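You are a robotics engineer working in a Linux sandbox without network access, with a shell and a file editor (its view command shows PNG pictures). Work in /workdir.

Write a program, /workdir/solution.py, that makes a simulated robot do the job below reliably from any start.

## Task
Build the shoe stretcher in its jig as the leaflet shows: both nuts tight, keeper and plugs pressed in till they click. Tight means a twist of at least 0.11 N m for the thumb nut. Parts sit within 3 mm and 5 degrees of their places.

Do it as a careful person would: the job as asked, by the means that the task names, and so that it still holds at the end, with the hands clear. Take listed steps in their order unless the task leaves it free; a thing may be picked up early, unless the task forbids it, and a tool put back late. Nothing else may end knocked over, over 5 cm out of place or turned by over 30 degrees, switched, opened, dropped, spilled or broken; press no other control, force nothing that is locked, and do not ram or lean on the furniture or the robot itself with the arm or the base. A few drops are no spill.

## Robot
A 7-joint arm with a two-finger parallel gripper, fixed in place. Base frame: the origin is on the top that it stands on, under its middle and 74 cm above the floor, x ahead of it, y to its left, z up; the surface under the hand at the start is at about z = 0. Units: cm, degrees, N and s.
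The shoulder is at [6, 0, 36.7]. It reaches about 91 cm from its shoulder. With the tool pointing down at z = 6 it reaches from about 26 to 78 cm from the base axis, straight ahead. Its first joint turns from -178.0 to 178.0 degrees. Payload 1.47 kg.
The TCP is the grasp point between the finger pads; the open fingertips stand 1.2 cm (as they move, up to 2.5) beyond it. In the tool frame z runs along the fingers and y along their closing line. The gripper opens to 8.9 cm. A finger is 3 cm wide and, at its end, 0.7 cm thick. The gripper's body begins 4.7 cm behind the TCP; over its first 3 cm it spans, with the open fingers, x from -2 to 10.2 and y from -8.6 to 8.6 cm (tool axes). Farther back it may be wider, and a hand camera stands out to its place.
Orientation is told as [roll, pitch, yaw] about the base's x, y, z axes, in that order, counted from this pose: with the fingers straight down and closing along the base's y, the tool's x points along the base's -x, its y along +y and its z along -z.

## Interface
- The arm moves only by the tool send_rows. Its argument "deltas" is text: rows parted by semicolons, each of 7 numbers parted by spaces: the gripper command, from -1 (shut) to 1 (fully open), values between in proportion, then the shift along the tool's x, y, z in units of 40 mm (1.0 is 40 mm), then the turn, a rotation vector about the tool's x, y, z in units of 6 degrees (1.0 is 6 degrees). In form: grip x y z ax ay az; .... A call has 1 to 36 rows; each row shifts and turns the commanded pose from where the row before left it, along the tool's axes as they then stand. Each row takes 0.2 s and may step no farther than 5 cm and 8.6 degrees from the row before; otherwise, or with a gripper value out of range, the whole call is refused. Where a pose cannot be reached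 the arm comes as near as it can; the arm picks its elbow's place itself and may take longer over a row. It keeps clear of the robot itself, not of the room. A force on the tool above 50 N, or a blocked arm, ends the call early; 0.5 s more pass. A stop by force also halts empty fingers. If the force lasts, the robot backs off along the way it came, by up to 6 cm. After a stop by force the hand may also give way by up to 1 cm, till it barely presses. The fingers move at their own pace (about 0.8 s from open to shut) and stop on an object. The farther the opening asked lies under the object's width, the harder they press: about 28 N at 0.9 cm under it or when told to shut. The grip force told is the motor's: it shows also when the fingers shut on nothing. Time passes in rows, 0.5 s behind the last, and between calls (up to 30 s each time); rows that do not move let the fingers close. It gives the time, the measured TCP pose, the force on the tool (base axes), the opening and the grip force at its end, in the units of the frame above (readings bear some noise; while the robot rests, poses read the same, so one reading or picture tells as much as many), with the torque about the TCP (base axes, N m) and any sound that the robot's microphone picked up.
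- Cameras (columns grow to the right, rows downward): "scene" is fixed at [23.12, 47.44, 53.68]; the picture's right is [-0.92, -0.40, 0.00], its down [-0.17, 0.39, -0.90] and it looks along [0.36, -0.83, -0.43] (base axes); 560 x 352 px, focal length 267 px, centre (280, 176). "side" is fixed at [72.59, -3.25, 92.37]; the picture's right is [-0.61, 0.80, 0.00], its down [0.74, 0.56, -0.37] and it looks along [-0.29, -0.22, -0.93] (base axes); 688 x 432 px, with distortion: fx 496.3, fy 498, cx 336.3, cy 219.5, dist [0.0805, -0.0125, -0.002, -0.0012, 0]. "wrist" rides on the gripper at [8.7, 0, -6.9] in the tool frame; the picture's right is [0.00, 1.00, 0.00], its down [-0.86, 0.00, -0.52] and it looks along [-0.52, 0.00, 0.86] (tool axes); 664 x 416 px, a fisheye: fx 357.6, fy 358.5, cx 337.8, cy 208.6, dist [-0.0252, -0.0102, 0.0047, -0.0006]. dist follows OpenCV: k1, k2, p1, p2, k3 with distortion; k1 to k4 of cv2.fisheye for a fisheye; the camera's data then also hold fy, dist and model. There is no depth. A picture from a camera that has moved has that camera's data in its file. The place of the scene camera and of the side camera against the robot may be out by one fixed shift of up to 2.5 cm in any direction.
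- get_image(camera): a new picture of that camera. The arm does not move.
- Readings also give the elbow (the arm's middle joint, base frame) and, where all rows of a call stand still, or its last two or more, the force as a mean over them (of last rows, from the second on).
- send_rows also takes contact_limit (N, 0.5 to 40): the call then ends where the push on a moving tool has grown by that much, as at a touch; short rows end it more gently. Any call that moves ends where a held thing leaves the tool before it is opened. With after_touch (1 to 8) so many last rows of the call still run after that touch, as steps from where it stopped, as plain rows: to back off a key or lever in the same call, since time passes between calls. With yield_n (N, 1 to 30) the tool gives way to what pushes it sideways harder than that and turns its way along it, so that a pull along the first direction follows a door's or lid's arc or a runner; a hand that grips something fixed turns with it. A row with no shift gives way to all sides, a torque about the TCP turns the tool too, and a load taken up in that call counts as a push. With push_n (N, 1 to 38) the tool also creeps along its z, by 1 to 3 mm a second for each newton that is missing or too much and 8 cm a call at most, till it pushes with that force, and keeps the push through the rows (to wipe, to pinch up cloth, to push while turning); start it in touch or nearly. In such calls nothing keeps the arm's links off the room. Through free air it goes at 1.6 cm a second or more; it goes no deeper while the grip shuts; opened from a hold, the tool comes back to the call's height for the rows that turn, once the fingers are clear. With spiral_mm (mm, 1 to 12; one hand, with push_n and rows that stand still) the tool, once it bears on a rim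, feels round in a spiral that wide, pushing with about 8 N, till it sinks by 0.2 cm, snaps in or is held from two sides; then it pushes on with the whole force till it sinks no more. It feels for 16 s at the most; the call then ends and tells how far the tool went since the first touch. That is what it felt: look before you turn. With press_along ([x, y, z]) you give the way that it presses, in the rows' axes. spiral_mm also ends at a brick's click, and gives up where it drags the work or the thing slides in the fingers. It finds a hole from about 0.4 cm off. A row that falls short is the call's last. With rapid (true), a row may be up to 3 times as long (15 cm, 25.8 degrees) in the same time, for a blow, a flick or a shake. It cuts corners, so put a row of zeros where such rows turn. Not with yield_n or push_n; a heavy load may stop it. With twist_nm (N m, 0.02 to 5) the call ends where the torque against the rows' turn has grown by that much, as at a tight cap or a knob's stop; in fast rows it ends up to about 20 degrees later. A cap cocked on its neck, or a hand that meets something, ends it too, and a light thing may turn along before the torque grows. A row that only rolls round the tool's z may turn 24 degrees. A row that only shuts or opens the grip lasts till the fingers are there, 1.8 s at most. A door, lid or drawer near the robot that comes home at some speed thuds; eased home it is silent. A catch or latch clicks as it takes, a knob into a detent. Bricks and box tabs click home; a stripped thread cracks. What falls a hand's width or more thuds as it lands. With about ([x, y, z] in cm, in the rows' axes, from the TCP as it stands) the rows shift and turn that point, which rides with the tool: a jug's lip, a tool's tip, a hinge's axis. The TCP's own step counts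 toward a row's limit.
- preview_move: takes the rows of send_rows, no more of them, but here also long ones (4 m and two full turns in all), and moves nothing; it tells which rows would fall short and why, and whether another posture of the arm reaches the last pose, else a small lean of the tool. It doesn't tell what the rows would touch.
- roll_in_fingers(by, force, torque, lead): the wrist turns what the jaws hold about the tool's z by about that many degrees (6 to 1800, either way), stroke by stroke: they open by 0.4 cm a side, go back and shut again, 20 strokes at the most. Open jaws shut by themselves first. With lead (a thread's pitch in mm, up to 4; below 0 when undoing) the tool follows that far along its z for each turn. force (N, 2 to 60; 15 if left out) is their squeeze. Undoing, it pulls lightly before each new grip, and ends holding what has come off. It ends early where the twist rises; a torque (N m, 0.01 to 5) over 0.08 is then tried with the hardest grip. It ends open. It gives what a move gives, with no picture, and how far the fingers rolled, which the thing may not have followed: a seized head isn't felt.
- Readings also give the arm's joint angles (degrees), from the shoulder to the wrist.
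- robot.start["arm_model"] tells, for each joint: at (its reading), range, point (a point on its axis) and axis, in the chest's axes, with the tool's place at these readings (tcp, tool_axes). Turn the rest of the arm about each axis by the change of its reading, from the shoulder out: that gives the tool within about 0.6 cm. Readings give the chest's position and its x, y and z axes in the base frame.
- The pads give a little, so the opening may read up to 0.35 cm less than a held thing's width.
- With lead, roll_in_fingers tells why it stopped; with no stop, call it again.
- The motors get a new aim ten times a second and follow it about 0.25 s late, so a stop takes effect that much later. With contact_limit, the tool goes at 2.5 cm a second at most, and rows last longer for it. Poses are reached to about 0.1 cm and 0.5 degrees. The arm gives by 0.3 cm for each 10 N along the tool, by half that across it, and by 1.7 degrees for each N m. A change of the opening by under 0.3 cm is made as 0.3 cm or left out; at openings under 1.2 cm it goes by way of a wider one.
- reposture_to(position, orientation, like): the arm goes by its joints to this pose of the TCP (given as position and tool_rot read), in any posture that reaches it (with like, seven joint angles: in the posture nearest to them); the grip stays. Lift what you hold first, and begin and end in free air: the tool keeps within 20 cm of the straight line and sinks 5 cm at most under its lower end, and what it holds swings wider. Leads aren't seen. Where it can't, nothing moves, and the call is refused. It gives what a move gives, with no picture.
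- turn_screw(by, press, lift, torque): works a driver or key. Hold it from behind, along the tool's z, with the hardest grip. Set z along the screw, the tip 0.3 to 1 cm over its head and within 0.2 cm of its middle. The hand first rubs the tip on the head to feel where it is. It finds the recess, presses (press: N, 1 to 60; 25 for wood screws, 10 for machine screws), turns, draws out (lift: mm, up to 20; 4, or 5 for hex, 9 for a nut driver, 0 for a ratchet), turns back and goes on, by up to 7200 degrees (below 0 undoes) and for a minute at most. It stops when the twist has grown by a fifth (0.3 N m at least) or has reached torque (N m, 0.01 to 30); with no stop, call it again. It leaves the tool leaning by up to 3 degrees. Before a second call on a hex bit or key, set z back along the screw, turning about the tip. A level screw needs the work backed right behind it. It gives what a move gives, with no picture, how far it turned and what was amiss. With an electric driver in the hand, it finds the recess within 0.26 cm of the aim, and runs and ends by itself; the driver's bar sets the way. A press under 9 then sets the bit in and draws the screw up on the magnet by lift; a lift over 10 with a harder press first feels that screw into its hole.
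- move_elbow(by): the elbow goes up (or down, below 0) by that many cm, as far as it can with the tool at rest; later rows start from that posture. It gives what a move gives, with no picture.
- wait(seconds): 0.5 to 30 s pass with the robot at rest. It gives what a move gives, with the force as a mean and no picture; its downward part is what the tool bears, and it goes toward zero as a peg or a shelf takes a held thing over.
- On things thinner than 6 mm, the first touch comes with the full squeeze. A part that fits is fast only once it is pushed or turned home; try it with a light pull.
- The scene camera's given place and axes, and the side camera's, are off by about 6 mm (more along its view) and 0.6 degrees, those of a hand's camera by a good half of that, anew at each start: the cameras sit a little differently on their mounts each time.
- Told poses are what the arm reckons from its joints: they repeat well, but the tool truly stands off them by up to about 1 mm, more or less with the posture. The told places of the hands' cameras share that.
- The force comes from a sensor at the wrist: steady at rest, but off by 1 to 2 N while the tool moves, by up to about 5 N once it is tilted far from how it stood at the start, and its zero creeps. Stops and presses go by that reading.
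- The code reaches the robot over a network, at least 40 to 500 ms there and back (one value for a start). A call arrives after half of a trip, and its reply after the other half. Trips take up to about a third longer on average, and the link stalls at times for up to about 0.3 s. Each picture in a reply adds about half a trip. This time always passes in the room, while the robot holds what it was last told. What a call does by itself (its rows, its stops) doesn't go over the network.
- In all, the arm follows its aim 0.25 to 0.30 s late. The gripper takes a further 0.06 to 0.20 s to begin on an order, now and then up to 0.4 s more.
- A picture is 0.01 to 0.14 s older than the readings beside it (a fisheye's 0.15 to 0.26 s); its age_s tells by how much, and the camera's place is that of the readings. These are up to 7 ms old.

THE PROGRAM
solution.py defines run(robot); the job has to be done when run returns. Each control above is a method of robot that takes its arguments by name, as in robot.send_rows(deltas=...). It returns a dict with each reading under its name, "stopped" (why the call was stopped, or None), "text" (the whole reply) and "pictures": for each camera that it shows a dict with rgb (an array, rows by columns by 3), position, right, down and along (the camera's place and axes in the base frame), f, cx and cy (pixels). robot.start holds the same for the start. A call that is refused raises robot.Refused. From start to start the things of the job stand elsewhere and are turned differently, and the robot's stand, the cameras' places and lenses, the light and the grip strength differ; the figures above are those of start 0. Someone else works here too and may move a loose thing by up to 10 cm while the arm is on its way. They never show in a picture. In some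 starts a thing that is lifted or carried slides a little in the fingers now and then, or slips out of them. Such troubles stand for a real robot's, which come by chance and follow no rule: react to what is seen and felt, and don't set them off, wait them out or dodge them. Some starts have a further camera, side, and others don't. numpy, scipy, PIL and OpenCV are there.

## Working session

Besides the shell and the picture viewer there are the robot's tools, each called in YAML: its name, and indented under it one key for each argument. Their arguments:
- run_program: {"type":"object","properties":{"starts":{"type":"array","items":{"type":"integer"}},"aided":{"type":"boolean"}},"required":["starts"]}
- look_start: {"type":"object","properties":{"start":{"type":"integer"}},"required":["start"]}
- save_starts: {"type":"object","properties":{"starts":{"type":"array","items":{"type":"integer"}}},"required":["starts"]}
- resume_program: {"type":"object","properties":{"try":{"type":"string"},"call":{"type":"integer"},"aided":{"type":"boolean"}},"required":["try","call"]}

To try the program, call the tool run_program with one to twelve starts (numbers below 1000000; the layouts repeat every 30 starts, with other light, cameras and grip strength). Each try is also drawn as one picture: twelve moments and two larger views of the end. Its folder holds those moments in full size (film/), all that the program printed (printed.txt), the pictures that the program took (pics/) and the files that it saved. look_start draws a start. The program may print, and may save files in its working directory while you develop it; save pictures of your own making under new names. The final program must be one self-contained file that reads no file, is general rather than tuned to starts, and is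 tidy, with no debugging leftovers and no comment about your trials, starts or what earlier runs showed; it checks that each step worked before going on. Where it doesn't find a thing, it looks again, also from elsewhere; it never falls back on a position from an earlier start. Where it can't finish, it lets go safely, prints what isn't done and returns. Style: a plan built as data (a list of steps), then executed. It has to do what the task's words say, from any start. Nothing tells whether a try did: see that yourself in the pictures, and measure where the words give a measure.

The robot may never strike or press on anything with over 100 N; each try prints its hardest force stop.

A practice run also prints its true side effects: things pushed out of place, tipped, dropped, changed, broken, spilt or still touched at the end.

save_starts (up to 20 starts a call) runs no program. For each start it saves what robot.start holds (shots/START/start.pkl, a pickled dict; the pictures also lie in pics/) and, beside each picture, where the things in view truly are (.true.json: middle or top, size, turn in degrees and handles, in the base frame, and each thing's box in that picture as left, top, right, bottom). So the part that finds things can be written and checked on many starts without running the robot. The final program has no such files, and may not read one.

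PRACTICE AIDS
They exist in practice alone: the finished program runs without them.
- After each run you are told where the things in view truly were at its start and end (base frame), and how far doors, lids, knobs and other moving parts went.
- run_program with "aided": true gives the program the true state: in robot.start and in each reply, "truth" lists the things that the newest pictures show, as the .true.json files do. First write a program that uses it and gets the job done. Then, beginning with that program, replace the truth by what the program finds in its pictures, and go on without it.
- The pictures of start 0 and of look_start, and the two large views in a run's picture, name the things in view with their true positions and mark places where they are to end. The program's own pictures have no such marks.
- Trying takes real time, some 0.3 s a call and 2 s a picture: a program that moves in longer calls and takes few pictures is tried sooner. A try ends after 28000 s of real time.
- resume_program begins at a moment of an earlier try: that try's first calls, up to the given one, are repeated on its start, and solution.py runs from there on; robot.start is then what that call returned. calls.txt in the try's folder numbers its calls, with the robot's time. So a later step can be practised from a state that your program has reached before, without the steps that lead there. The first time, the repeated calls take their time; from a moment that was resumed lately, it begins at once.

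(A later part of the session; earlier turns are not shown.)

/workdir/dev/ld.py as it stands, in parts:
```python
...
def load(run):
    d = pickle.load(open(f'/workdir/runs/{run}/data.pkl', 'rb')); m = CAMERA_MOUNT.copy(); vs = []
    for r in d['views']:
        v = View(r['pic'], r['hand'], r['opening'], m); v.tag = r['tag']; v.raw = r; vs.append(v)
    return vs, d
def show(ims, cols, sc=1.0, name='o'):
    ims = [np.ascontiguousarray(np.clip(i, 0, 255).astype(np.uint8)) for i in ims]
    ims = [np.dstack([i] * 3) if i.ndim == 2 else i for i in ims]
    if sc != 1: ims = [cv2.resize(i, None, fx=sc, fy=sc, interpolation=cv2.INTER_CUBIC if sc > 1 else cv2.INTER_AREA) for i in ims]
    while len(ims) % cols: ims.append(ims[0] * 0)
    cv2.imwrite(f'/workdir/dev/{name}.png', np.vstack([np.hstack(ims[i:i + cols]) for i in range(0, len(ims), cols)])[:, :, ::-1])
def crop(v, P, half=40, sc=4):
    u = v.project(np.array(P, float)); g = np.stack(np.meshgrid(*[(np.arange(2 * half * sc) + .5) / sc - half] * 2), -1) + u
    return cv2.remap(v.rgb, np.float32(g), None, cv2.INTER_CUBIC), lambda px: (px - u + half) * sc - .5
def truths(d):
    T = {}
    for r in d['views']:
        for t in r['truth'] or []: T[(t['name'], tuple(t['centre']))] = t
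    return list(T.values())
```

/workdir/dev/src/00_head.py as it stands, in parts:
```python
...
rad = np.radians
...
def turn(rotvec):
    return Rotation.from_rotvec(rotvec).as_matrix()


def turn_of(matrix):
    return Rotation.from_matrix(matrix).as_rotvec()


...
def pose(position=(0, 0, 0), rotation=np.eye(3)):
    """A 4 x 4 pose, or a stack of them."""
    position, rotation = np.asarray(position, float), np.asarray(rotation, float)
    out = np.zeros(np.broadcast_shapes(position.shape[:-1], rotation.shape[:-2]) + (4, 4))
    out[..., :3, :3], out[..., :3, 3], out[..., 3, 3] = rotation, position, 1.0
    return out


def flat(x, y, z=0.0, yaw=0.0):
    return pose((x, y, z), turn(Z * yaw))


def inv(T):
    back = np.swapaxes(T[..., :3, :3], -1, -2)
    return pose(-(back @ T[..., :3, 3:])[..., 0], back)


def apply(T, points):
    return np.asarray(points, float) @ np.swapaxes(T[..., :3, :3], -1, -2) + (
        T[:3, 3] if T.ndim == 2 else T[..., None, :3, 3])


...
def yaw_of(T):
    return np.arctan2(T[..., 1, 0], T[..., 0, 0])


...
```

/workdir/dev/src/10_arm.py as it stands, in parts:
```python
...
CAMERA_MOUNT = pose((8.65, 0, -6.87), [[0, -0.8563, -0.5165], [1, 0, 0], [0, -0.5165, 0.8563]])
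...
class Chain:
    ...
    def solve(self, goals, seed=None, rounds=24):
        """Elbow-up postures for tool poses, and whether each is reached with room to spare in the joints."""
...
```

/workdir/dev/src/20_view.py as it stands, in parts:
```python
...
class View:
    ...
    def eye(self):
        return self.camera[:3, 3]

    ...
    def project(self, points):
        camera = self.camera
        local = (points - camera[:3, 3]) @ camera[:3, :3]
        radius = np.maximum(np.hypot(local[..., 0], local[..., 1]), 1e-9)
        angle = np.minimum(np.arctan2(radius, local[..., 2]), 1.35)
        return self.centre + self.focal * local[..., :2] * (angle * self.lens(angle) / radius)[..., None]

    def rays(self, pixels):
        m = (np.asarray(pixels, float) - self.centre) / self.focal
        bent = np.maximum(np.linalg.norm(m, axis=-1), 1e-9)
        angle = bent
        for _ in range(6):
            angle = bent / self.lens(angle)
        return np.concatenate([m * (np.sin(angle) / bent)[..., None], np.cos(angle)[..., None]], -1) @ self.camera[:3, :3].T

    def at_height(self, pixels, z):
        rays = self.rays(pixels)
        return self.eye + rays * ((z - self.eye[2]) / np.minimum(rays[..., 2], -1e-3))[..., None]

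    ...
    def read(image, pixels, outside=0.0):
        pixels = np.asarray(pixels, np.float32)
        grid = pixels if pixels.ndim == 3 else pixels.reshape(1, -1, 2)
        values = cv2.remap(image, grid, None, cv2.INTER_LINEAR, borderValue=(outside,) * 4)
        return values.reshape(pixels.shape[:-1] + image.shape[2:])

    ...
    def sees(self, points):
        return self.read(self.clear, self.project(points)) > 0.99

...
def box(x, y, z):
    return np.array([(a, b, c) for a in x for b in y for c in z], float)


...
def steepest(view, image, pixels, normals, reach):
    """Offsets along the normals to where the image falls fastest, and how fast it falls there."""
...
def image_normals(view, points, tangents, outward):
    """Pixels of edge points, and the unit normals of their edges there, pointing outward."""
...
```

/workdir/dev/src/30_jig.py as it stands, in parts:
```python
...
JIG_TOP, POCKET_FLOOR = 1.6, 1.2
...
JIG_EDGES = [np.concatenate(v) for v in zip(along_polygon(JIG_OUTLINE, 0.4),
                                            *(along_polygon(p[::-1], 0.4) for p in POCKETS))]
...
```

View /workdir/dev/o.png

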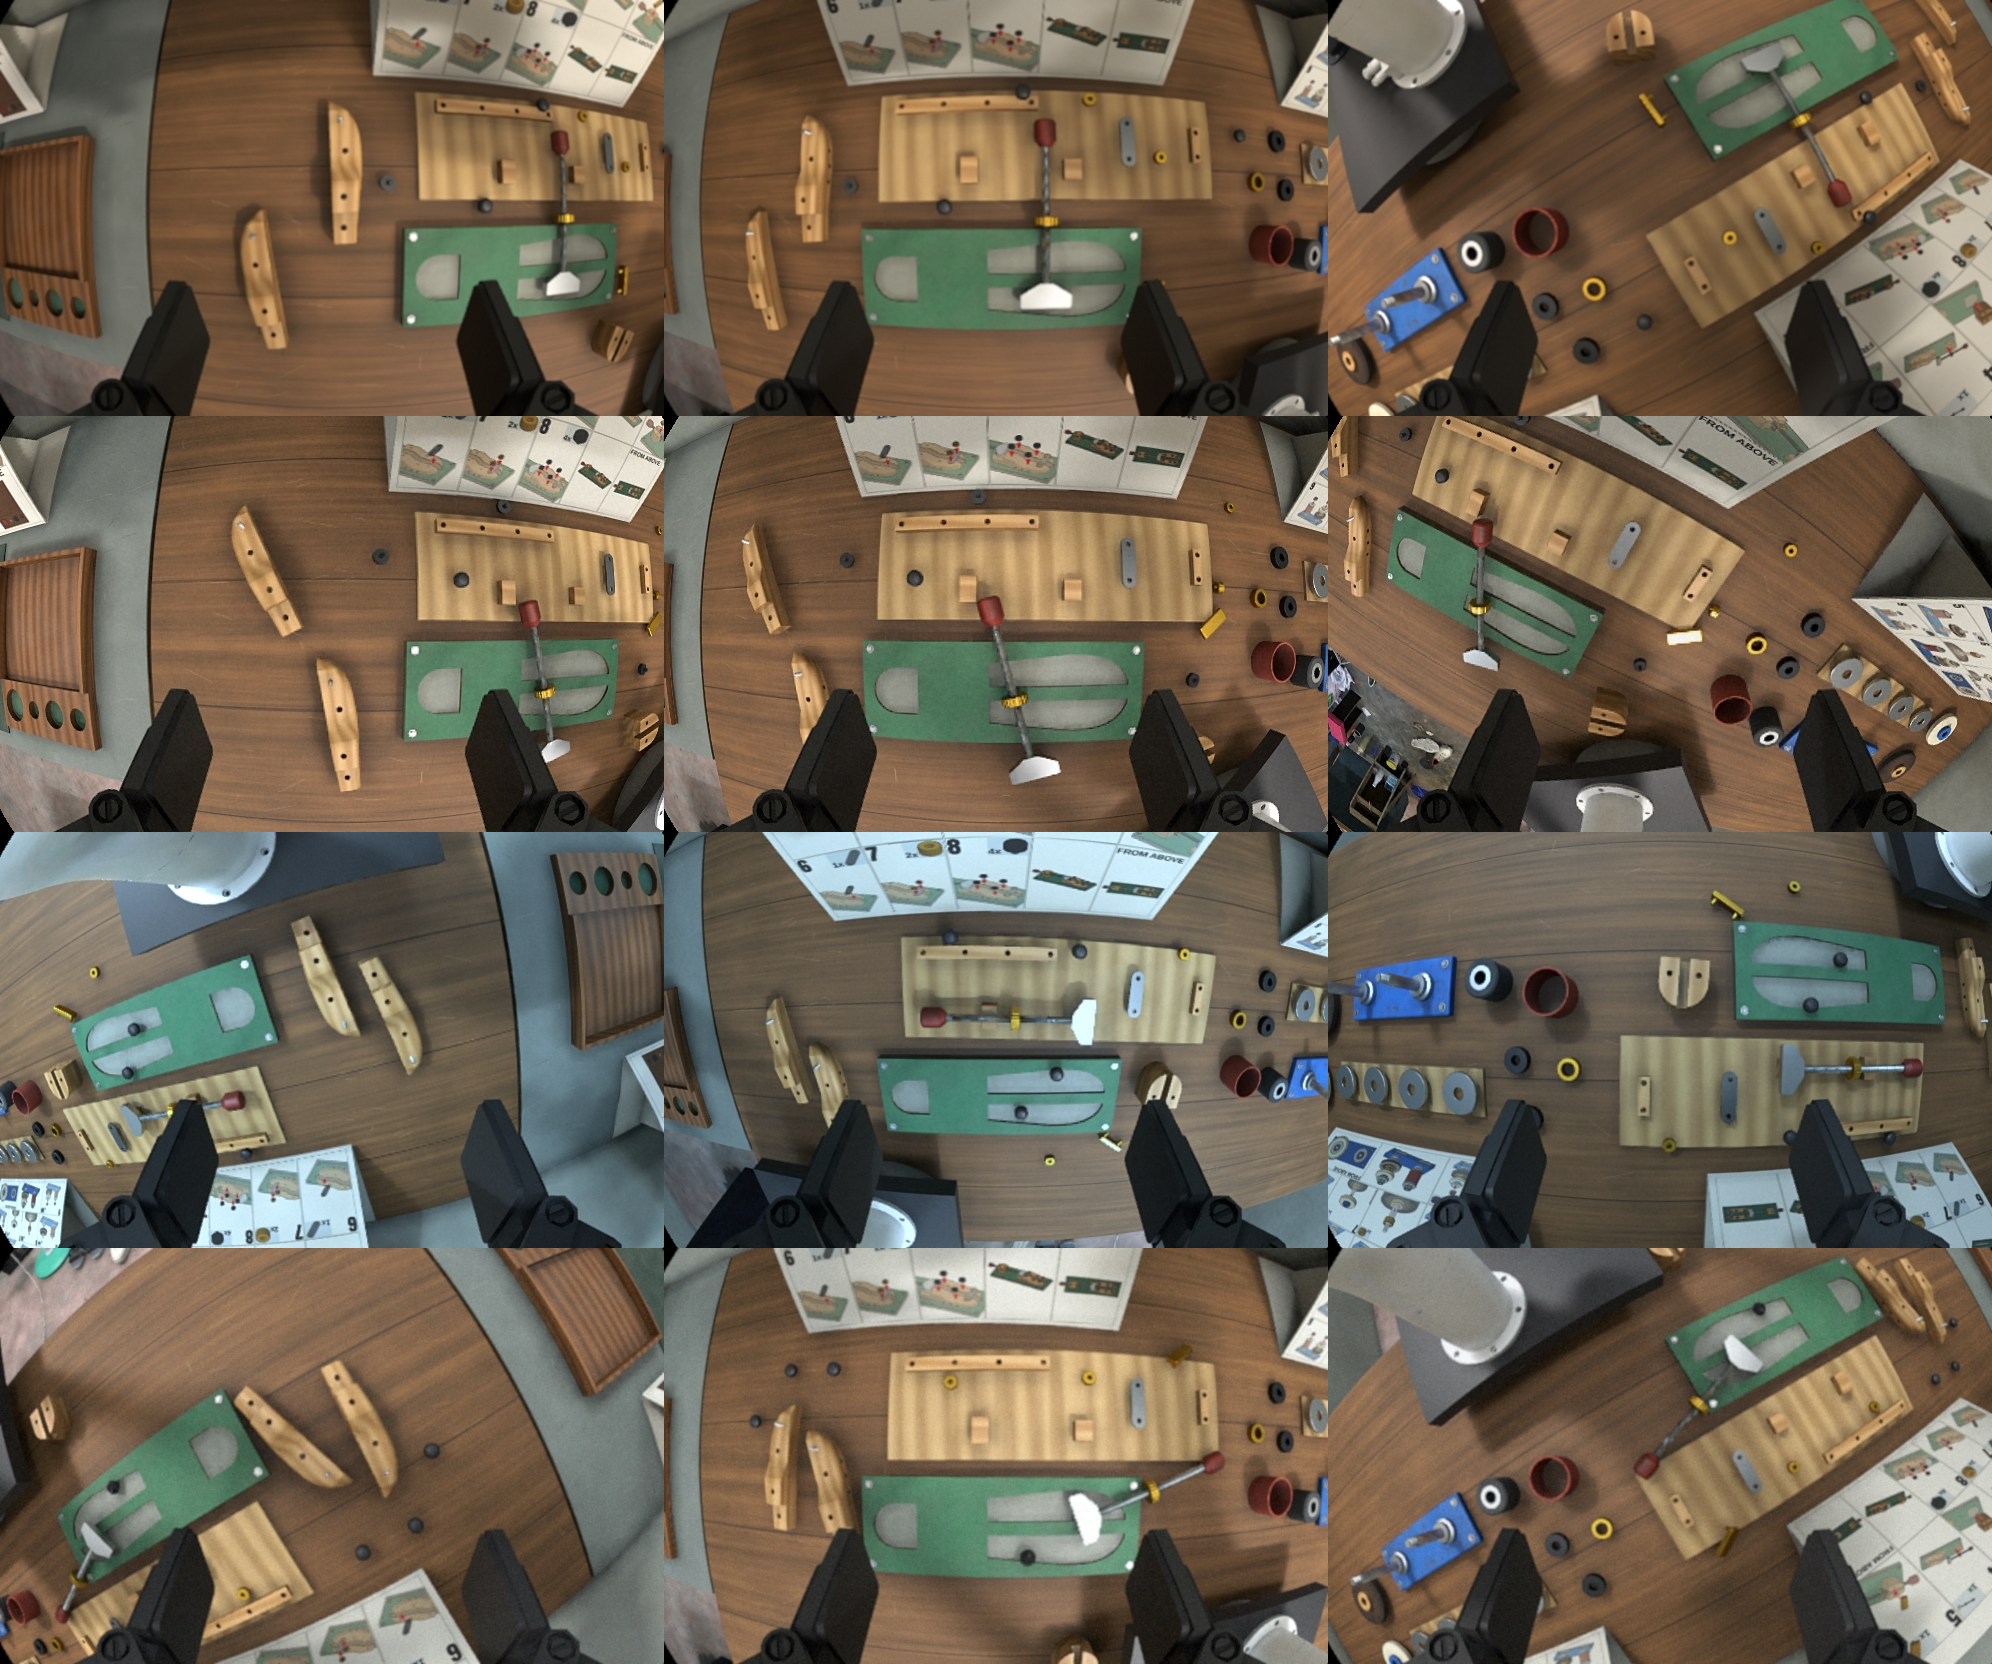

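```bash
cd /workdir/dev && cat >> src/30_jig.py <<'EOF'
def calibrate(views, jig, mount):
    """Fits the jig's pose and the camera's mount (changed in place) to the jig's edges; gives the pose and the mean miss."""
    points, tangents, outward = JIG_EDGES
    points = points + Z * JIG_TOP
    state = np.r_[jig[:2, 3], yaw_of(jig), mount[:3, 3] - CAMERA_MOUNT[:3, 3], turn_of(CAMERA_MOUNT[:3, :3].T @ mount[:3, :3])]
    spread = np.r_[[0.35] * 3, [rad(0.35)] * 3]

    def placed(values):
        mount[:] = pose(CAMERA_MOUNT[:3, 3] + values[3:6], CAMERA_MOUNT[:3, :3] @ turn(values[6:]))
        return flat(values[0], values[1], 0, values[2])

    def misses(values):
        T = placed(values)
        return np.concatenate([((view.project(apply(T, model)) - pixels) * normals).sum(1)
                               for view, model, pixels, normals in marks] + [3 * values[3:] / spread])

    for reach in (1.3, 0.8, 0.4, 0.25, 0.15, 0.15):
        jig, marks = placed(state), []
        for view in views:
            world = apply(jig, points)
            pixels, normals = image_normals(view, world, tangents @ jig[:3, :3].T, outward @ jig[:3, :3].T)
            span = max(2.5, reach * view.focal[0] / np.linalg.norm(view.eye - jig[:3, 3]))
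            offset, fall = steepest(view, view.green, pixels, normals, span)
            good = view.sees(world) & (fall > max(1.5, 0.4 * np.percentile(fall, 70)))
            marks.append((view, points[good], (pixels + offset[:, None] * normals)[good], normals[good]))
        state = least_squares(misses, state, loss='soft_l1', f_scale=0.4, x_scale='jac', max_nfev=12).x
    return placed(state), np.median(abs(misses(state)))


EOF
python -c "
exec(open('ld.py').read())
for r in ['007_start3','007_start28','008_start6','008_start12','008_start20']:
    vs,d=load(r); m=vs[0].mount
    for sel in (('over','survey'),('over','survey','jig'),None):
        use=[v for v in vs if sel is None or v.tag in sel]; m[:]=CAMERA_MOUNT; t=time.time()
        J,miss=calibrate(use,d['jig'],m)
        print(r,len(use),J[:2,3],np.degrees(yaw_of(J)).round(2),m[:3,3]-CAMERA_MOUNT[:3,3],np.degrees(turn_of(CAMERA_MOUNT[:3,:3].T@m[:3,:3])),round(miss,3),round(time.time()-t,1))
"
```

```text
007_start3 6 [ 45.995 -24.544] 179.94 [-0.001  0.307  0.379] [ 0.128 -0.112  0.273] 0.217 0.1
007_start3 10 [ 45.978 -24.49 ] -179.95 [0.018 0.243 0.366] [ 0.074 -0.013  0.201] 0.269 0.2
007_start3 26 [ 45.98  -24.516] 179.92 [0.066 0.284 0.365] [ 0.065 -0.109  0.304] 0.326 0.5
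007_start28 4 [42.783  8.279] -135.05 [-0.565 -0.058  0.393] [ 0.17  -0.312 -0.038] 0.209 0.1
007_start28 8 [42.853  8.064] -135.02 [-0.436  0.036  0.409] [ 0.278 -0.336 -0.135] 0.332 0.2
007_start28 24 [42.828  8.051] -135.19 [-0.367  0.099  0.418] [ 0.181 -0.401 -0.032] 0.413 0.4
008_start6 6 [49.888 22.251] -134.97 [-0.137 -0.12   0.418] [-0.113  0.006  0.107] 0.213 0.1
008_start6 10 [49.854 22.275] -134.93 [-0.103 -0.177  0.415] [-0.151  0.072  0.105] 0.313 0.2
008_start6 29 [49.852 22.278] -134.94 [-0.094 -0.162  0.415] [-0.156 -0.007  0.077] 0.337 0.5
008_start12 4 [ 24.533 -19.042] -89.92 [-0.201  0.101 -0.112] [-0.16  -0.05  -0.156] 0.189 0.1
008_start12 5 [ 24.522 -18.999] -89.91 [-0.067 -0.065 -0.053] [-0.335  0.119 -0.121] 0.211 0.1
008_start12 19 [ 24.494 -19.015] -89.96 [ 0.023 -0.052 -0.045] [-0.412  0.069 -0.123] 0.299 0.4
008_start20 4 [24.479 36.039] -90.05 [-0.137  0.13   0.324] [-0.07   0.063 -0.081] 0.293 0.1
008_start20 8 [24.484 36.019] -90.01 [ 0.117 -0.057  0.482] [-0.447  0.264 -0.116] 0.315 0.2
008_start20 25 [24.488 36.028] -89.98 [ 0.162 -0.051  0.475] [-0.464  0.251 -0.141] 0.384 0.4
```

```bash
cd /workdir/dev && cat >> ld.py <<'EOF'
def cal(run):
    vs, d = load(run); d['J'], d['miss'] = calibrate(vs, d['jig'], vs[0].mount); return vs, d
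def dots(im, px, col=(255, 0, 0), r=1):
    for p in np.atleast_2d(px): cv2.circle(im, tuple(int(round(c * 16)) for c in p), r * 16, col, -1, cv2.LINE_AA, 4)
EOF
python -c "
exec(open('ld.py').read())
ims=[]
for r in ['007_start3','007_start28','008_start12','008_start20']:
    vs,d=cal(r); v=vs[0]; med=np.percentile([w.rgb for w in vs],70,axis=0).astype(np.float32); v.rgb=med*1.8
    for s in (1,-1):
        c=apply(v.hand,[0,s*4.8,0]); im,f=crop(v,c,60,4); im=np.ascontiguousarray(np.clip(im,0,255).astype(np.uint8))
        P=np.r_[np.linspace([-1.5,4.445,1.2],[1.5,4.445,1.2],7),np.linspace([1.5,4.445,1.2],[1.5,4.445,-3],9),np.linspace([-1.5,4.445,1.2],[-1.5,4.445,-3],9),np.linspace([1.5,5.145,1.2],[1.5,5.145,-3],9)]*(1,s,1)
        dots(im,f(v.project(apply(v.hand,P))),r=2); ims.append(im)
show(ims,4)
"
```

```text
(no output)
```

View /workdir/dev/o.png

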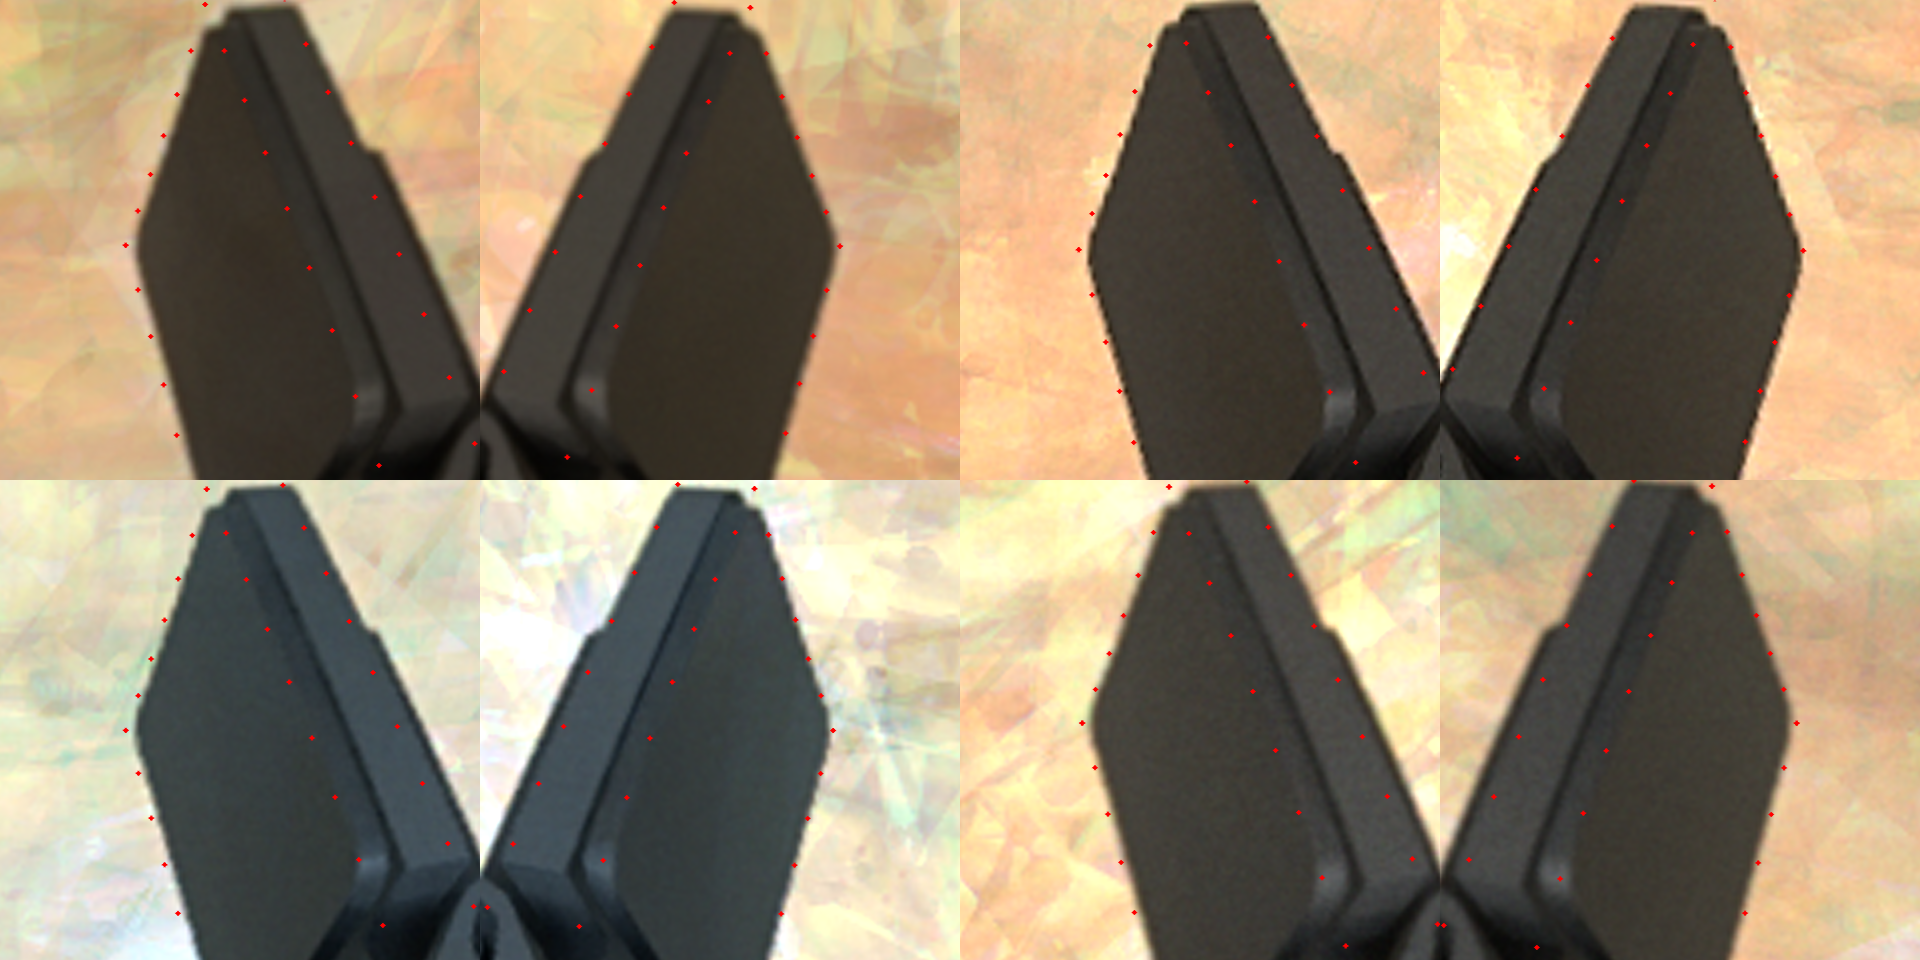

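```bash
cd /workdir/dev && cat >> ld.py <<'EOF'
def tpose(t): return flat(*t['centre'][:2], t['foot_top_z'][0], rad(t['yaw']))
def ortho(v, T, xr, yr, sc=50, plane='z', at=0.0):
    a = np.arange(xr[0], xr[1], 1 / sc); b = np.arange(yr[1], yr[0], -1 / sc); A, B = np.meshgrid(a, b); C = A * 0 + at
    P = np.stack(dict(z=[A, B, C], y=[A, C, B], x=[C, A, B])[plane], -1)
    im = cv2.remap(v.rgb, np.float32(v.project(P @ T[:3, :3].T + T[:3, 3])), None, cv2.INTER_CUBIC)
    im = np.ascontiguousarray(np.clip(im * 1.15, 0, 255).astype(np.uint8))
    for x in range(math.ceil(xr[0]), math.ceil(xr[1])):
        for y in range(math.ceil(yr[0]), math.ceil(yr[1])):
            cv2.drawMarker(im, (int((x - xr[0]) * sc), int((yr[1] - y) * sc)), (0, 255, 255) if x and y else (255, 0, 255), cv2.MARKER_CROSS, 5)
    return im
def fullcrop(v, pts, size=(640, 400), pad=12):
    u = v.project(pts); c = (u.min(0) + u.max(0)) / 2; sc = min(np.array(size) / (u.max(0) - u.min(0) + 2 * pad))
    g = (np.stack(np.meshgrid(np.arange(size[0]), np.arange(size[1])), -1) - np.array(size) / 2) / sc + c
    im = np.ascontiguousarray(np.clip(cv2.remap(v.rgb, np.float32(g), None, cv2.INTER_CUBIC) * 1.15, 0, 255).astype(np.uint8))
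    return im, lambda px: (px - c) * sc + np.array(size) / 2
def aimed(v, T):
    return min(T, key=lambda t: np.linalg.norm(v.project(np.array(t['centre'])) - v.centre) + 1e4 * (t['name'] not in v.tag))
EOF
python -c "
exec(open('ld.py').read())
ims=[]
for r in ['007_start3','007_start28','008_start6']:
    vs,d=cal(r); T=truths(d)
    for v in vs:
        if v.tag=='toe half':
            t=aimed(v,T); P=tpose(t); im,f=fullcrop(v,apply(P,box((-8.25,8.25),(-1.8,1.8),(0,4.3)))); ims.append(im); print(r,apply(inv(P),v.eye))
show(ims,3)
"
```

```text
007_start3 [ 2.069  5.445 23.096]
007_start3 [-14.778   4.807  24.028]
007_start3 [-0.415  5.892 23.159]
007_start3 [-14.574  -5.307  23.845]
007_start28 [ 1.8   -5.142 22.978]
007_start28 [11.58   4.182 19.779]
007_start28 [ 4.637  2.977 22.976]
007_start28 [-10.923   5.465  19.779]
008_start6 [-10.62   -6.649  19.892]
008_start6 [  6.554 -10.638  19.924]
008_start6 [ 2.715  5.012 22.974]
008_start6 [-14.809  -4.142  17.377]
```

View /workdir/dev/o.png

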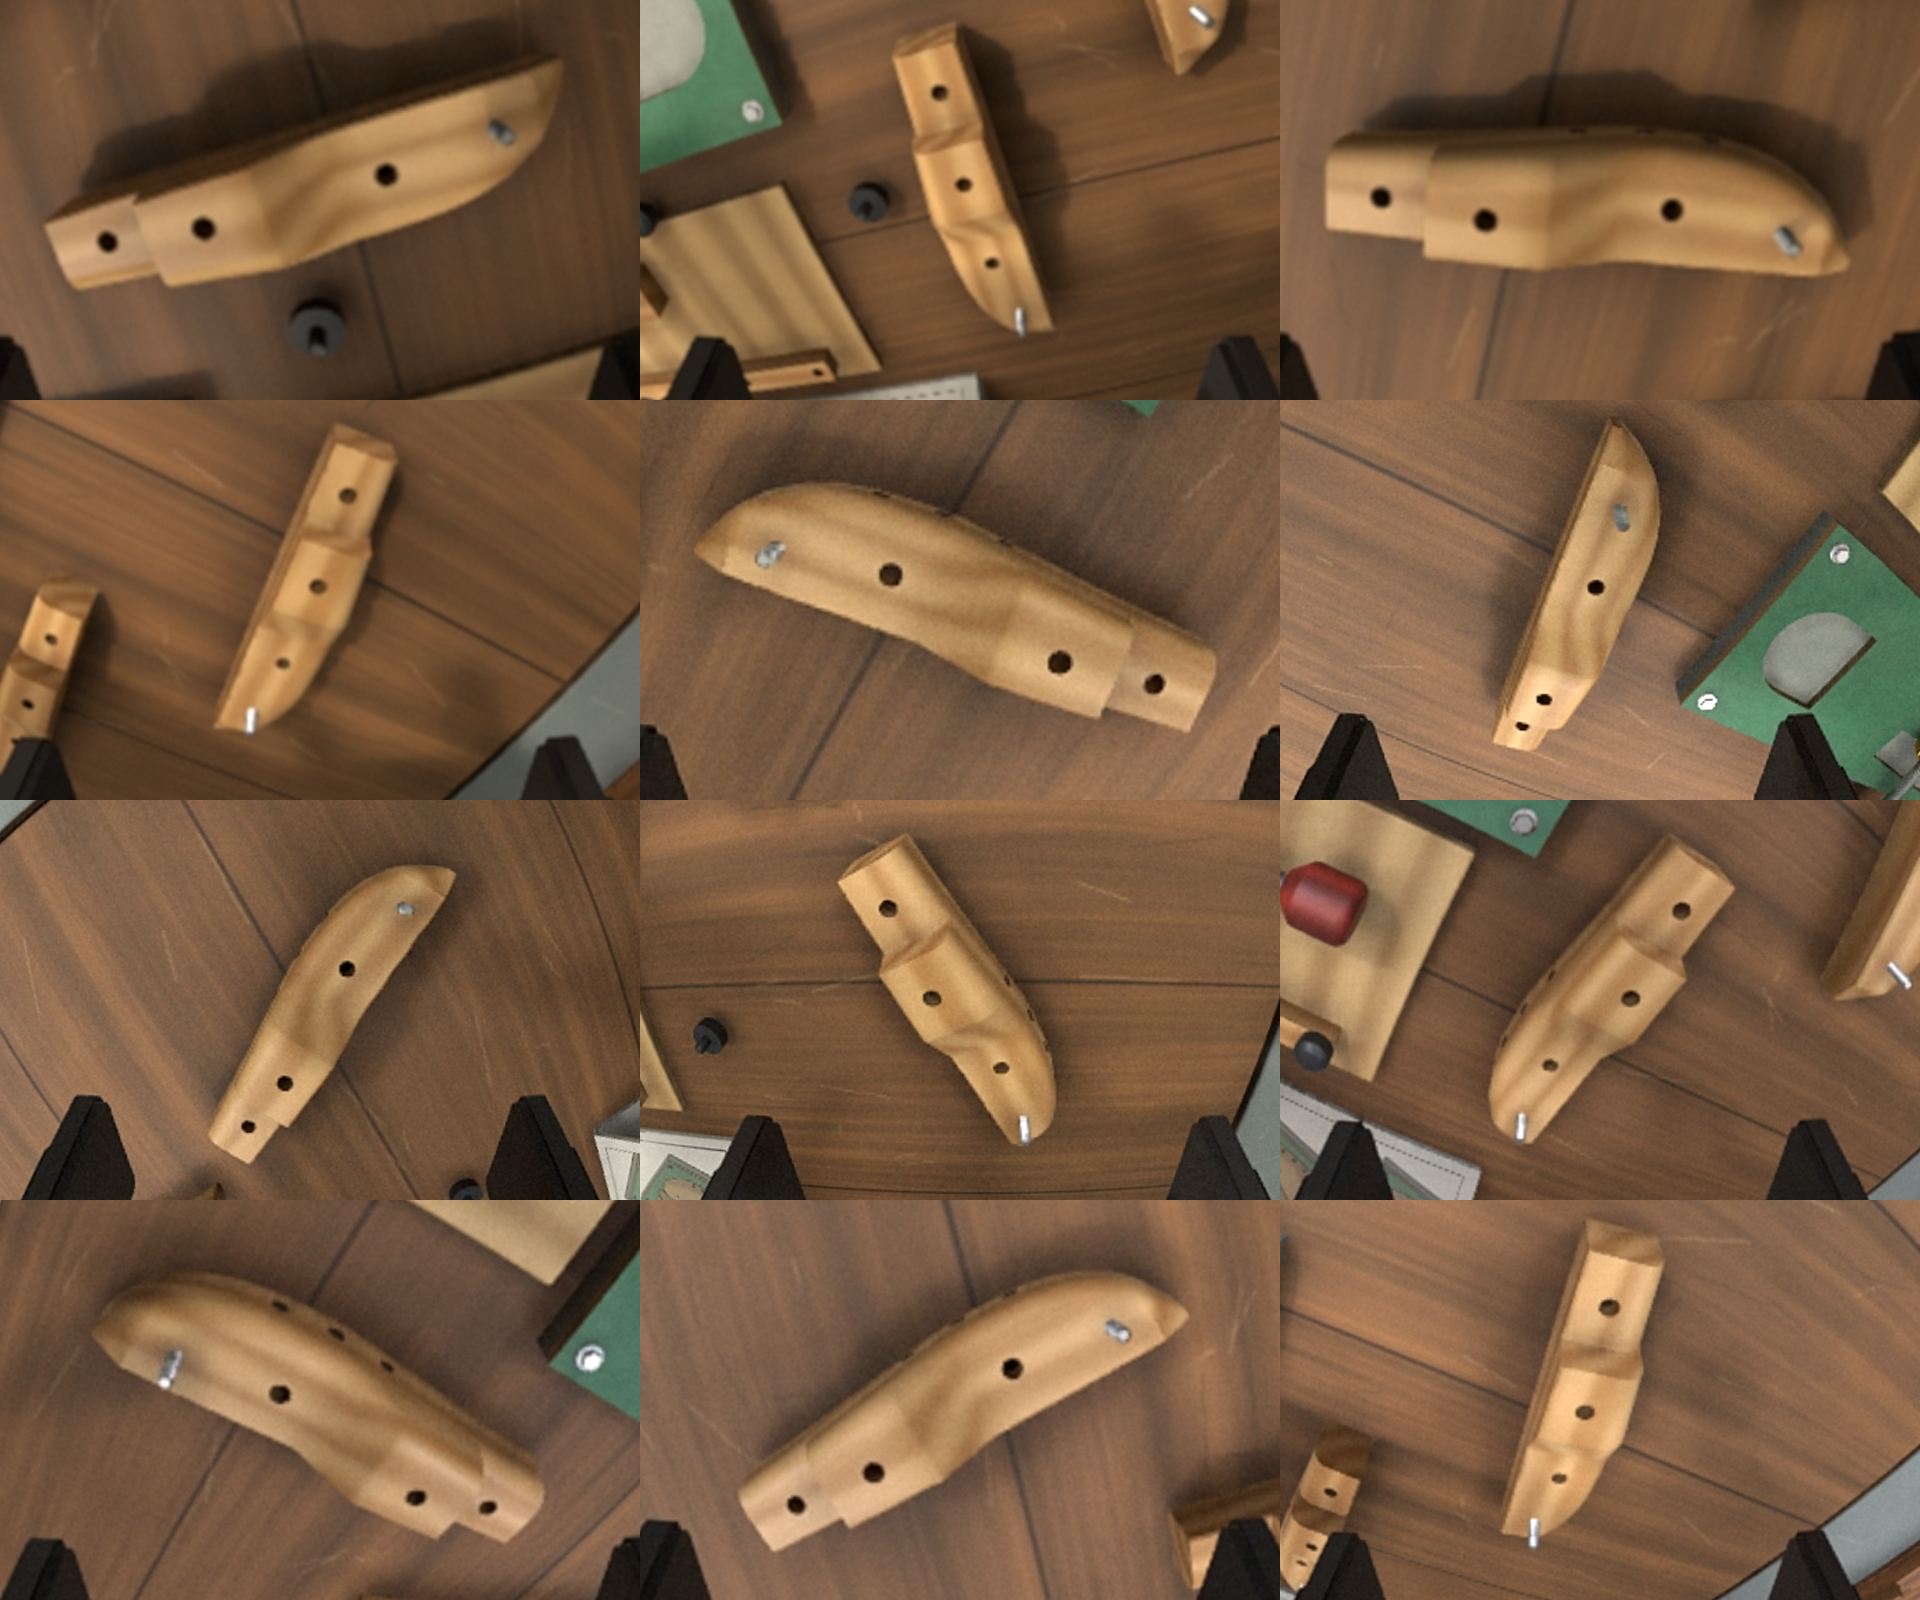

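```bash
cd /workdir/dev && cat > m_toe.py <<'EOF'
exec(open('ld.py').read())
def darkspots(v, k):
    g = np.log(cv2.GaussianBlur(v.rgb.sum(2), (0, 0), .7) + 10); bg = cv2.morphologyEx(g, cv2.MORPH_CLOSE, cv2.getStructuringElement(cv2.MORPH_ELLIPSE, (k, k)))
    d = bg - g; lab, n = ndimage.label(d > .42); out = []
    for i, s in enumerate(ndimage.find_objects(lab)):
        m = lab[s] == i + 1
        if 25 < m.sum() < 200 and m.mean() > .6 and max(m.shape) < 1.7 * min(m.shape): yy, xx = np.nonzero(m); out.append((xx.mean() + s[1].start, yy.mean() + s[0].start, m.sum()))
    return np.array(out).reshape(-1, 3)
obs = []; parts = []
for r in ['007_start3', '007_start28', '008_start6', '008_start12', '008_start20']:
    vs, d = cal(r); T = truths(d)
    for t in T:
        if t['name'] != 'toe half': continue
        P = tpose(t); parts.append((r, t, P, vs))
        for v in vs:
            if np.linalg.norm(v.eye - P[:3, 3]) > 32: continue
            S = darkspots(v, 19)
            for j, guess in enumerate([(-6.6, 0, 2.3), (-3.0, 0, 4.2), (2.7, 0, 2.6)]):
                if not len(S) or not v.sees(apply(P, [guess]))[0]: continue
                loc = apply(inv(P), v.at_height(S[:, :2], guess[2])); e = np.linalg.norm((loc - guess)[:, :2] * (1, .8), axis=1); i = e.argmin()
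                if e[i] < 1.0: obs.append((len(parts) - 1, j, v, S[i]))
side = np.zeros(len(parts))
for k, (r, t, P, vs) in enumerate(parts):
    out = []
    for j in range(3):
        o = [(v, s) for kk, jj, v, s in obs if kk == k and jj == j]
        if len(o) < 2: out.append(np.zeros(3)); continue
        A = sum(np.eye(3) - np.outer(*[v.rays(s[:2])] * 2) for v, s in o); b = sum((np.eye(3) - np.outer(*[v.rays(s[:2])] * 2)) @ v.eye for v, s in o)
        out.append(apply(inv(P), np.linalg.solve(A, b)))
    print(r, t['yaw'], len(o), *out); side[k] = -np.sign(out[0][1] + out[1][1])
def res(x):
    H = x[:9].reshape(3, 3); D = x[9:].reshape(-1, 3); out = []
    for k, j, v, s in obs: out.append(v.project(apply(parts[k][2] @ flat(D[k, 0], D[k, 1], 0, D[k, 2]), H[j] * (1, side[k], 1))) - s[:2])
    return np.r_[np.concatenate(out), (D / [.04, .04, rad(.3)]).ravel() * .4]
x = least_squares(res, np.r_[-6.6, 0, 2.3, -3, 0, 4.2, 2.7, 0, 2.6, np.zeros(3 * len(parts))], loss='soft_l1', f_scale=.5).x
print(x[:9].reshape(3, 3), np.median(abs(res(x))), side)
for j in range(3): print(np.median([2 * np.sqrt(s[2] / np.pi / abs(v.rays(s[:2])[2])) * np.linalg.norm(v.eye - apply(parts[k][2], x[3 * j:3 * j + 3])) / v.focal[0] for k, jj, v, s in obs if jj == j]))
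D = x[9:].reshape(-1, 3)
pickle.dump([(p[0], p[2] @ flat(d[0], d[1], 0, d[2]), s) for p, d, s in zip(parts, D, side)], open('toes.pkl', 'wb'))
EOF
python m_toe.py
```

```text
007_start3 -88.0 4 [-6.446  0.582  2.639] [-3.033  0.469  4.055] [2.177 0.072 2.635]
007_start3 -81.0 5 [-6.408 -0.555  2.709] [-3.007 -0.467  4.096] [ 2.212 -0.148  2.651]
007_start28 -35.0 4 [-6.403  0.579  2.663] [-2.979  0.461  4.06 ] [2.212 0.026 2.64 ]
007_start28 -19.0 4 [-6.372 -0.758  2.658] [-2.968 -0.655  4.062] [ 2.223 -0.268  2.654]
008_start6 -46.0 6 [-6.507  0.535  2.702] [-3.082  0.444  4.112] [2.096 0.067 2.699]
008_start6 -30.0 3 [-6.438 -0.529  2.654] [-3.04  -0.428  4.055] [ 2.148 -0.053  2.68 ]
008_start12 7.0 2 [0. 0. 0.] [-2.986  0.429  4.153] [2.184 0.072 2.716]
008_start12 10.0 3 [-6.48  -0.656  2.752] [-3.056 -0.549  4.149] [ 2.129 -0.126  2.727]
008_start20 18.0 8 [-6.419  0.659  2.662] [-3.019  0.547  4.06 ] [2.192 0.165 2.703]
008_start20 -4.0 6 [-6.409 -0.566  2.665] [-3.017 -0.448  4.052] [ 2.186 -0.049  2.67 ]
[[-6.426 -0.582  2.679]
 [-3.026 -0.481  4.084]
 [ 2.175 -0.094  2.682]] 0.26162826971817843 [-1.  1. -1.  1. -1.  1. -1.  1. -1.  1.]
0.6692123324037736
0.6691651123545529
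0.6697013411735816
```

```bash
cd /workdir/dev && cat > m2.py <<'EOF'
exec(open('ld.py').read())
toes = pickle.load(open('toes.pkl', 'rb')); C = {}; cand = []
for r, P, s in toes:
    if r not in C: C[r] = cal(r)[0]
    P = P @ np.diag([1, s, 1, 1])
    for v in C[r]:
        e = apply(np.linalg.inv(P), v.eye)
        if v.sees(apply(P, [(-8, 0, 1), (0, 0, 3), (8, 0, 2)])).all(): cand.append((e, v, P))
def pick(f, n): return sorted(cand, key=lambda c: -f(c[0]))[:n]
ims = []
for e, v, P in pick(lambda e: -e[1] / np.linalg.norm(e) ** 2, 3): print(e); ims.append(ortho(v, P, (-9, 9), (-.5, 5), 50, 'y', -1.8))
for e, v, P in pick(lambda e: e[1] / np.linalg.norm(e) ** 2, 3): print(e); ims.append(ortho(v, P, (-9, 9), (-.5, 5), 50, 'y', 1.6))
for e, v, P in pick(lambda e: e[2] ** 4 / np.linalg.norm(e) ** 5, 2): print(e); ims.append(ortho(v, P, (-9, 9), (-2.75, 2.75), 50, 'z', 2.7))
show(ims, 2)
EOF
python m2.py
```

```text
[  2.107 -21.05   19.744]
[  6.59  -18.881  21.344]
[  0.611 -48.143  11.34 ]
[ 6.344 25.931 16.114]
[-1.012 17.548 18.822]
[-1.553 37.143 11.34 ]
[ 4.353  3.779 21.884]
[ 1.786  5.09  22.978]
```

View /workdir/dev/o.png

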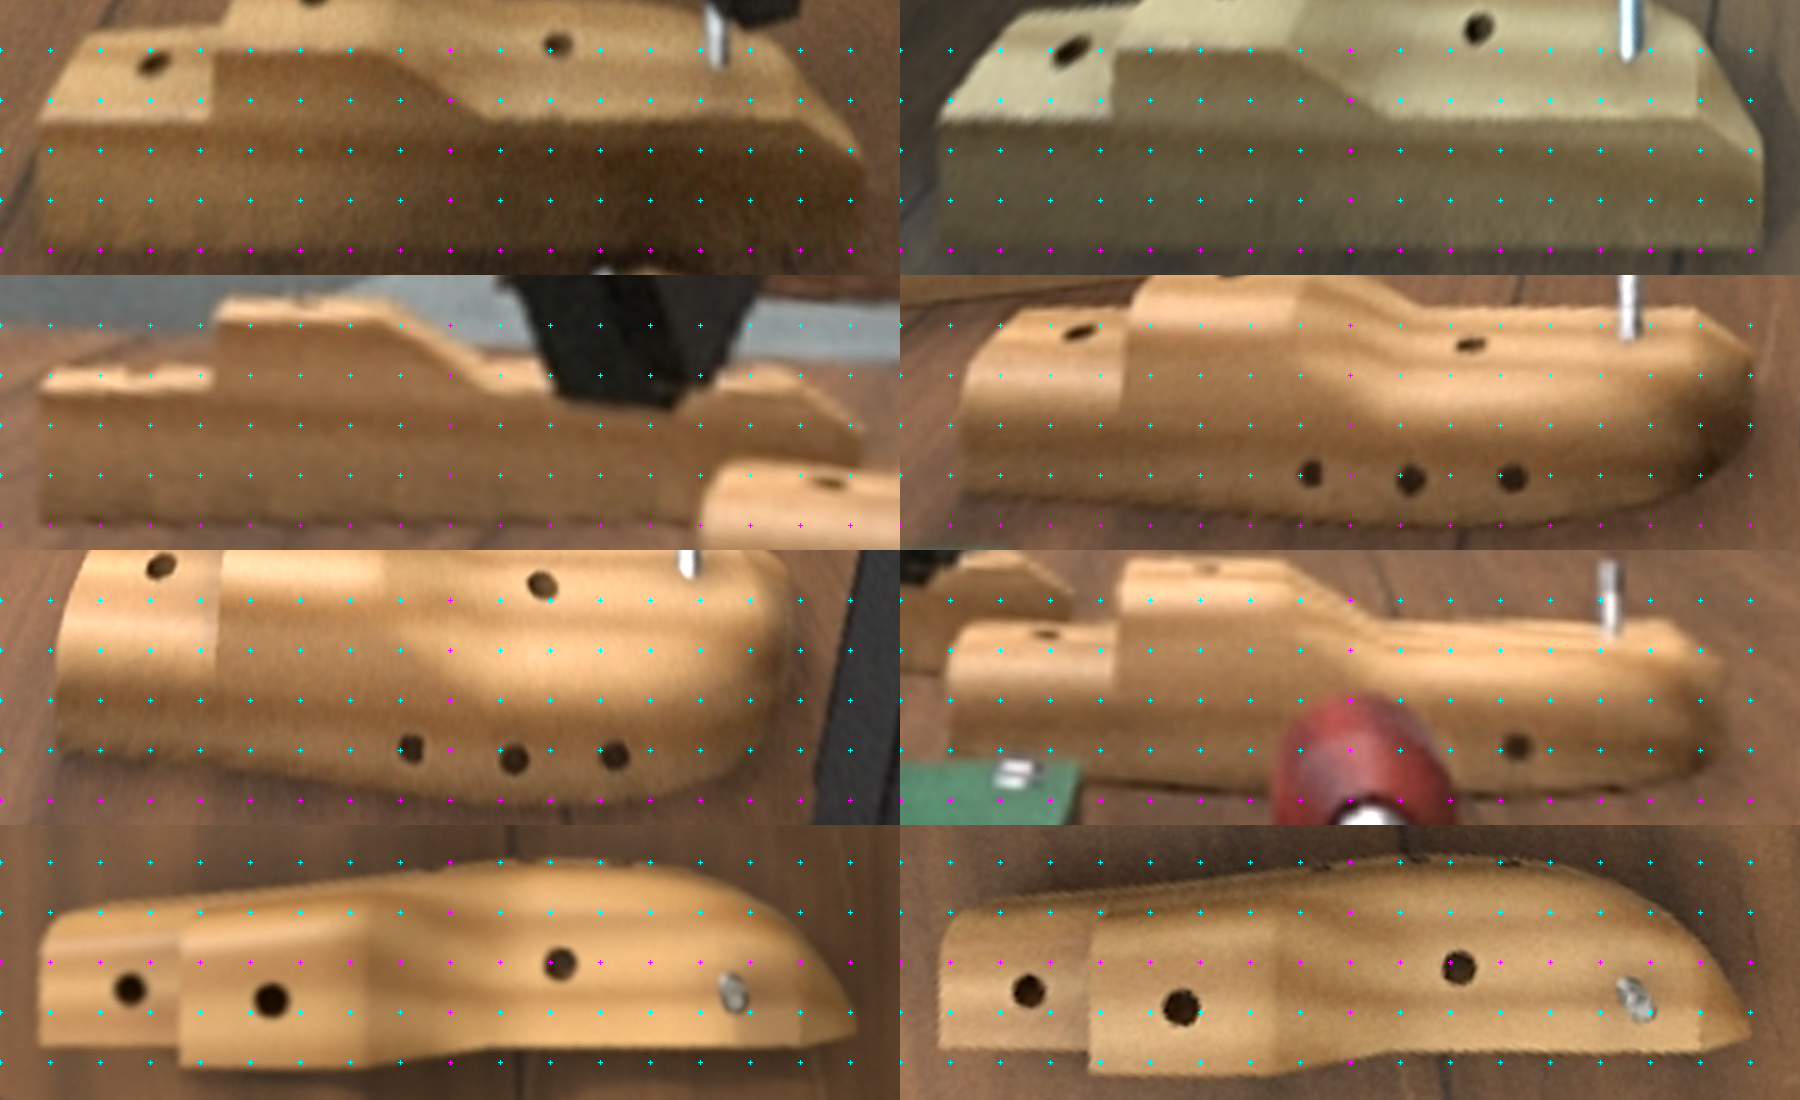

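```bash
cd /workdir/dev && cat > m3.py <<'EOF'
exec(open('ld.py').read())
RUNS = ['007_start3', '007_start28', '008_start6', '008_start12', '008_start20']
C = {r: cal(r) for r in RUNS}
def cands(name, pred=lambda t: True):
    out = []
    for r, (vs, d) in C.items():
        for t in truths(d):
            if t['name'] == name and pred(t):
                P = tpose(t)
                for v in vs:
                    if v.sees(apply(P, box(*[(-s / 2, s / 2) for s in t['size'][:2]], (0, t['size'][2])))).all(): out.append((apply(inv(P), v.eye), v, P, r, t))
    return out
def pick(c, f, n): return sorted(c, key=lambda c: -f(c[0]))[:n]
N = np.linalg.norm
if __name__ == '__main__':
    c = cands('heel block'); ims = []
    for e, v, P, r, t in pick(c, lambda e: e[2] / N(e) ** 2, 3): print(e); ims.append(ortho(v, P, (-4, 4), (-4, 4), 60, 'z', 4.6))
    for e, v, P, r, t in pick(c, lambda e: e[0] / N(e) ** 2, 3): print(e); ims.append(ortho(v, P, (-4, 4), (-1, 7), 60, 'x', 2.7))
    for e, v, P, r, t in pick(c, lambda e: abs(e[1]) / N(e) ** 2, 2): print(e); ims.append(ortho(v, P, (-4, 4), (-1, 7), 60, 'y', 2.7 * np.sign(e[1])))
    for e, v, P, r, t in pick(c, lambda e: -e[0] / N(e) ** 2, 1): print(e); ims.append(ortho(v, P, (-4, 4), (-1, 7), 60, 'x', -2.7))
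    c = cands('toe link')
    for e, v, P, r, t in pick(c, lambda e: e[2] / N(e) ** 2, 3): print(e); ims.append(ortho(v, P, (-4, 4), (-4, 4), 60, 'z', .4))
    show(ims, 4)
EOF
python m3.py
```

```text
[-3.393  3.358 19.294]
[  2.113 -10.616  15.679]
[10.209 -1.916 17.205]
[10.209 -1.916 17.205]
[14.752 -4.957 18.487]
[23.615 -5.04  22.581]
[ 2.778 13.63  10.397]
[  2.113 -10.616  15.679]
[-16.906   8.465  13.99 ]
[ 2.147  4.202 17.12 ]
[-6.862 -1.466 18.308]
[-8.915  4.881 14.492]
```

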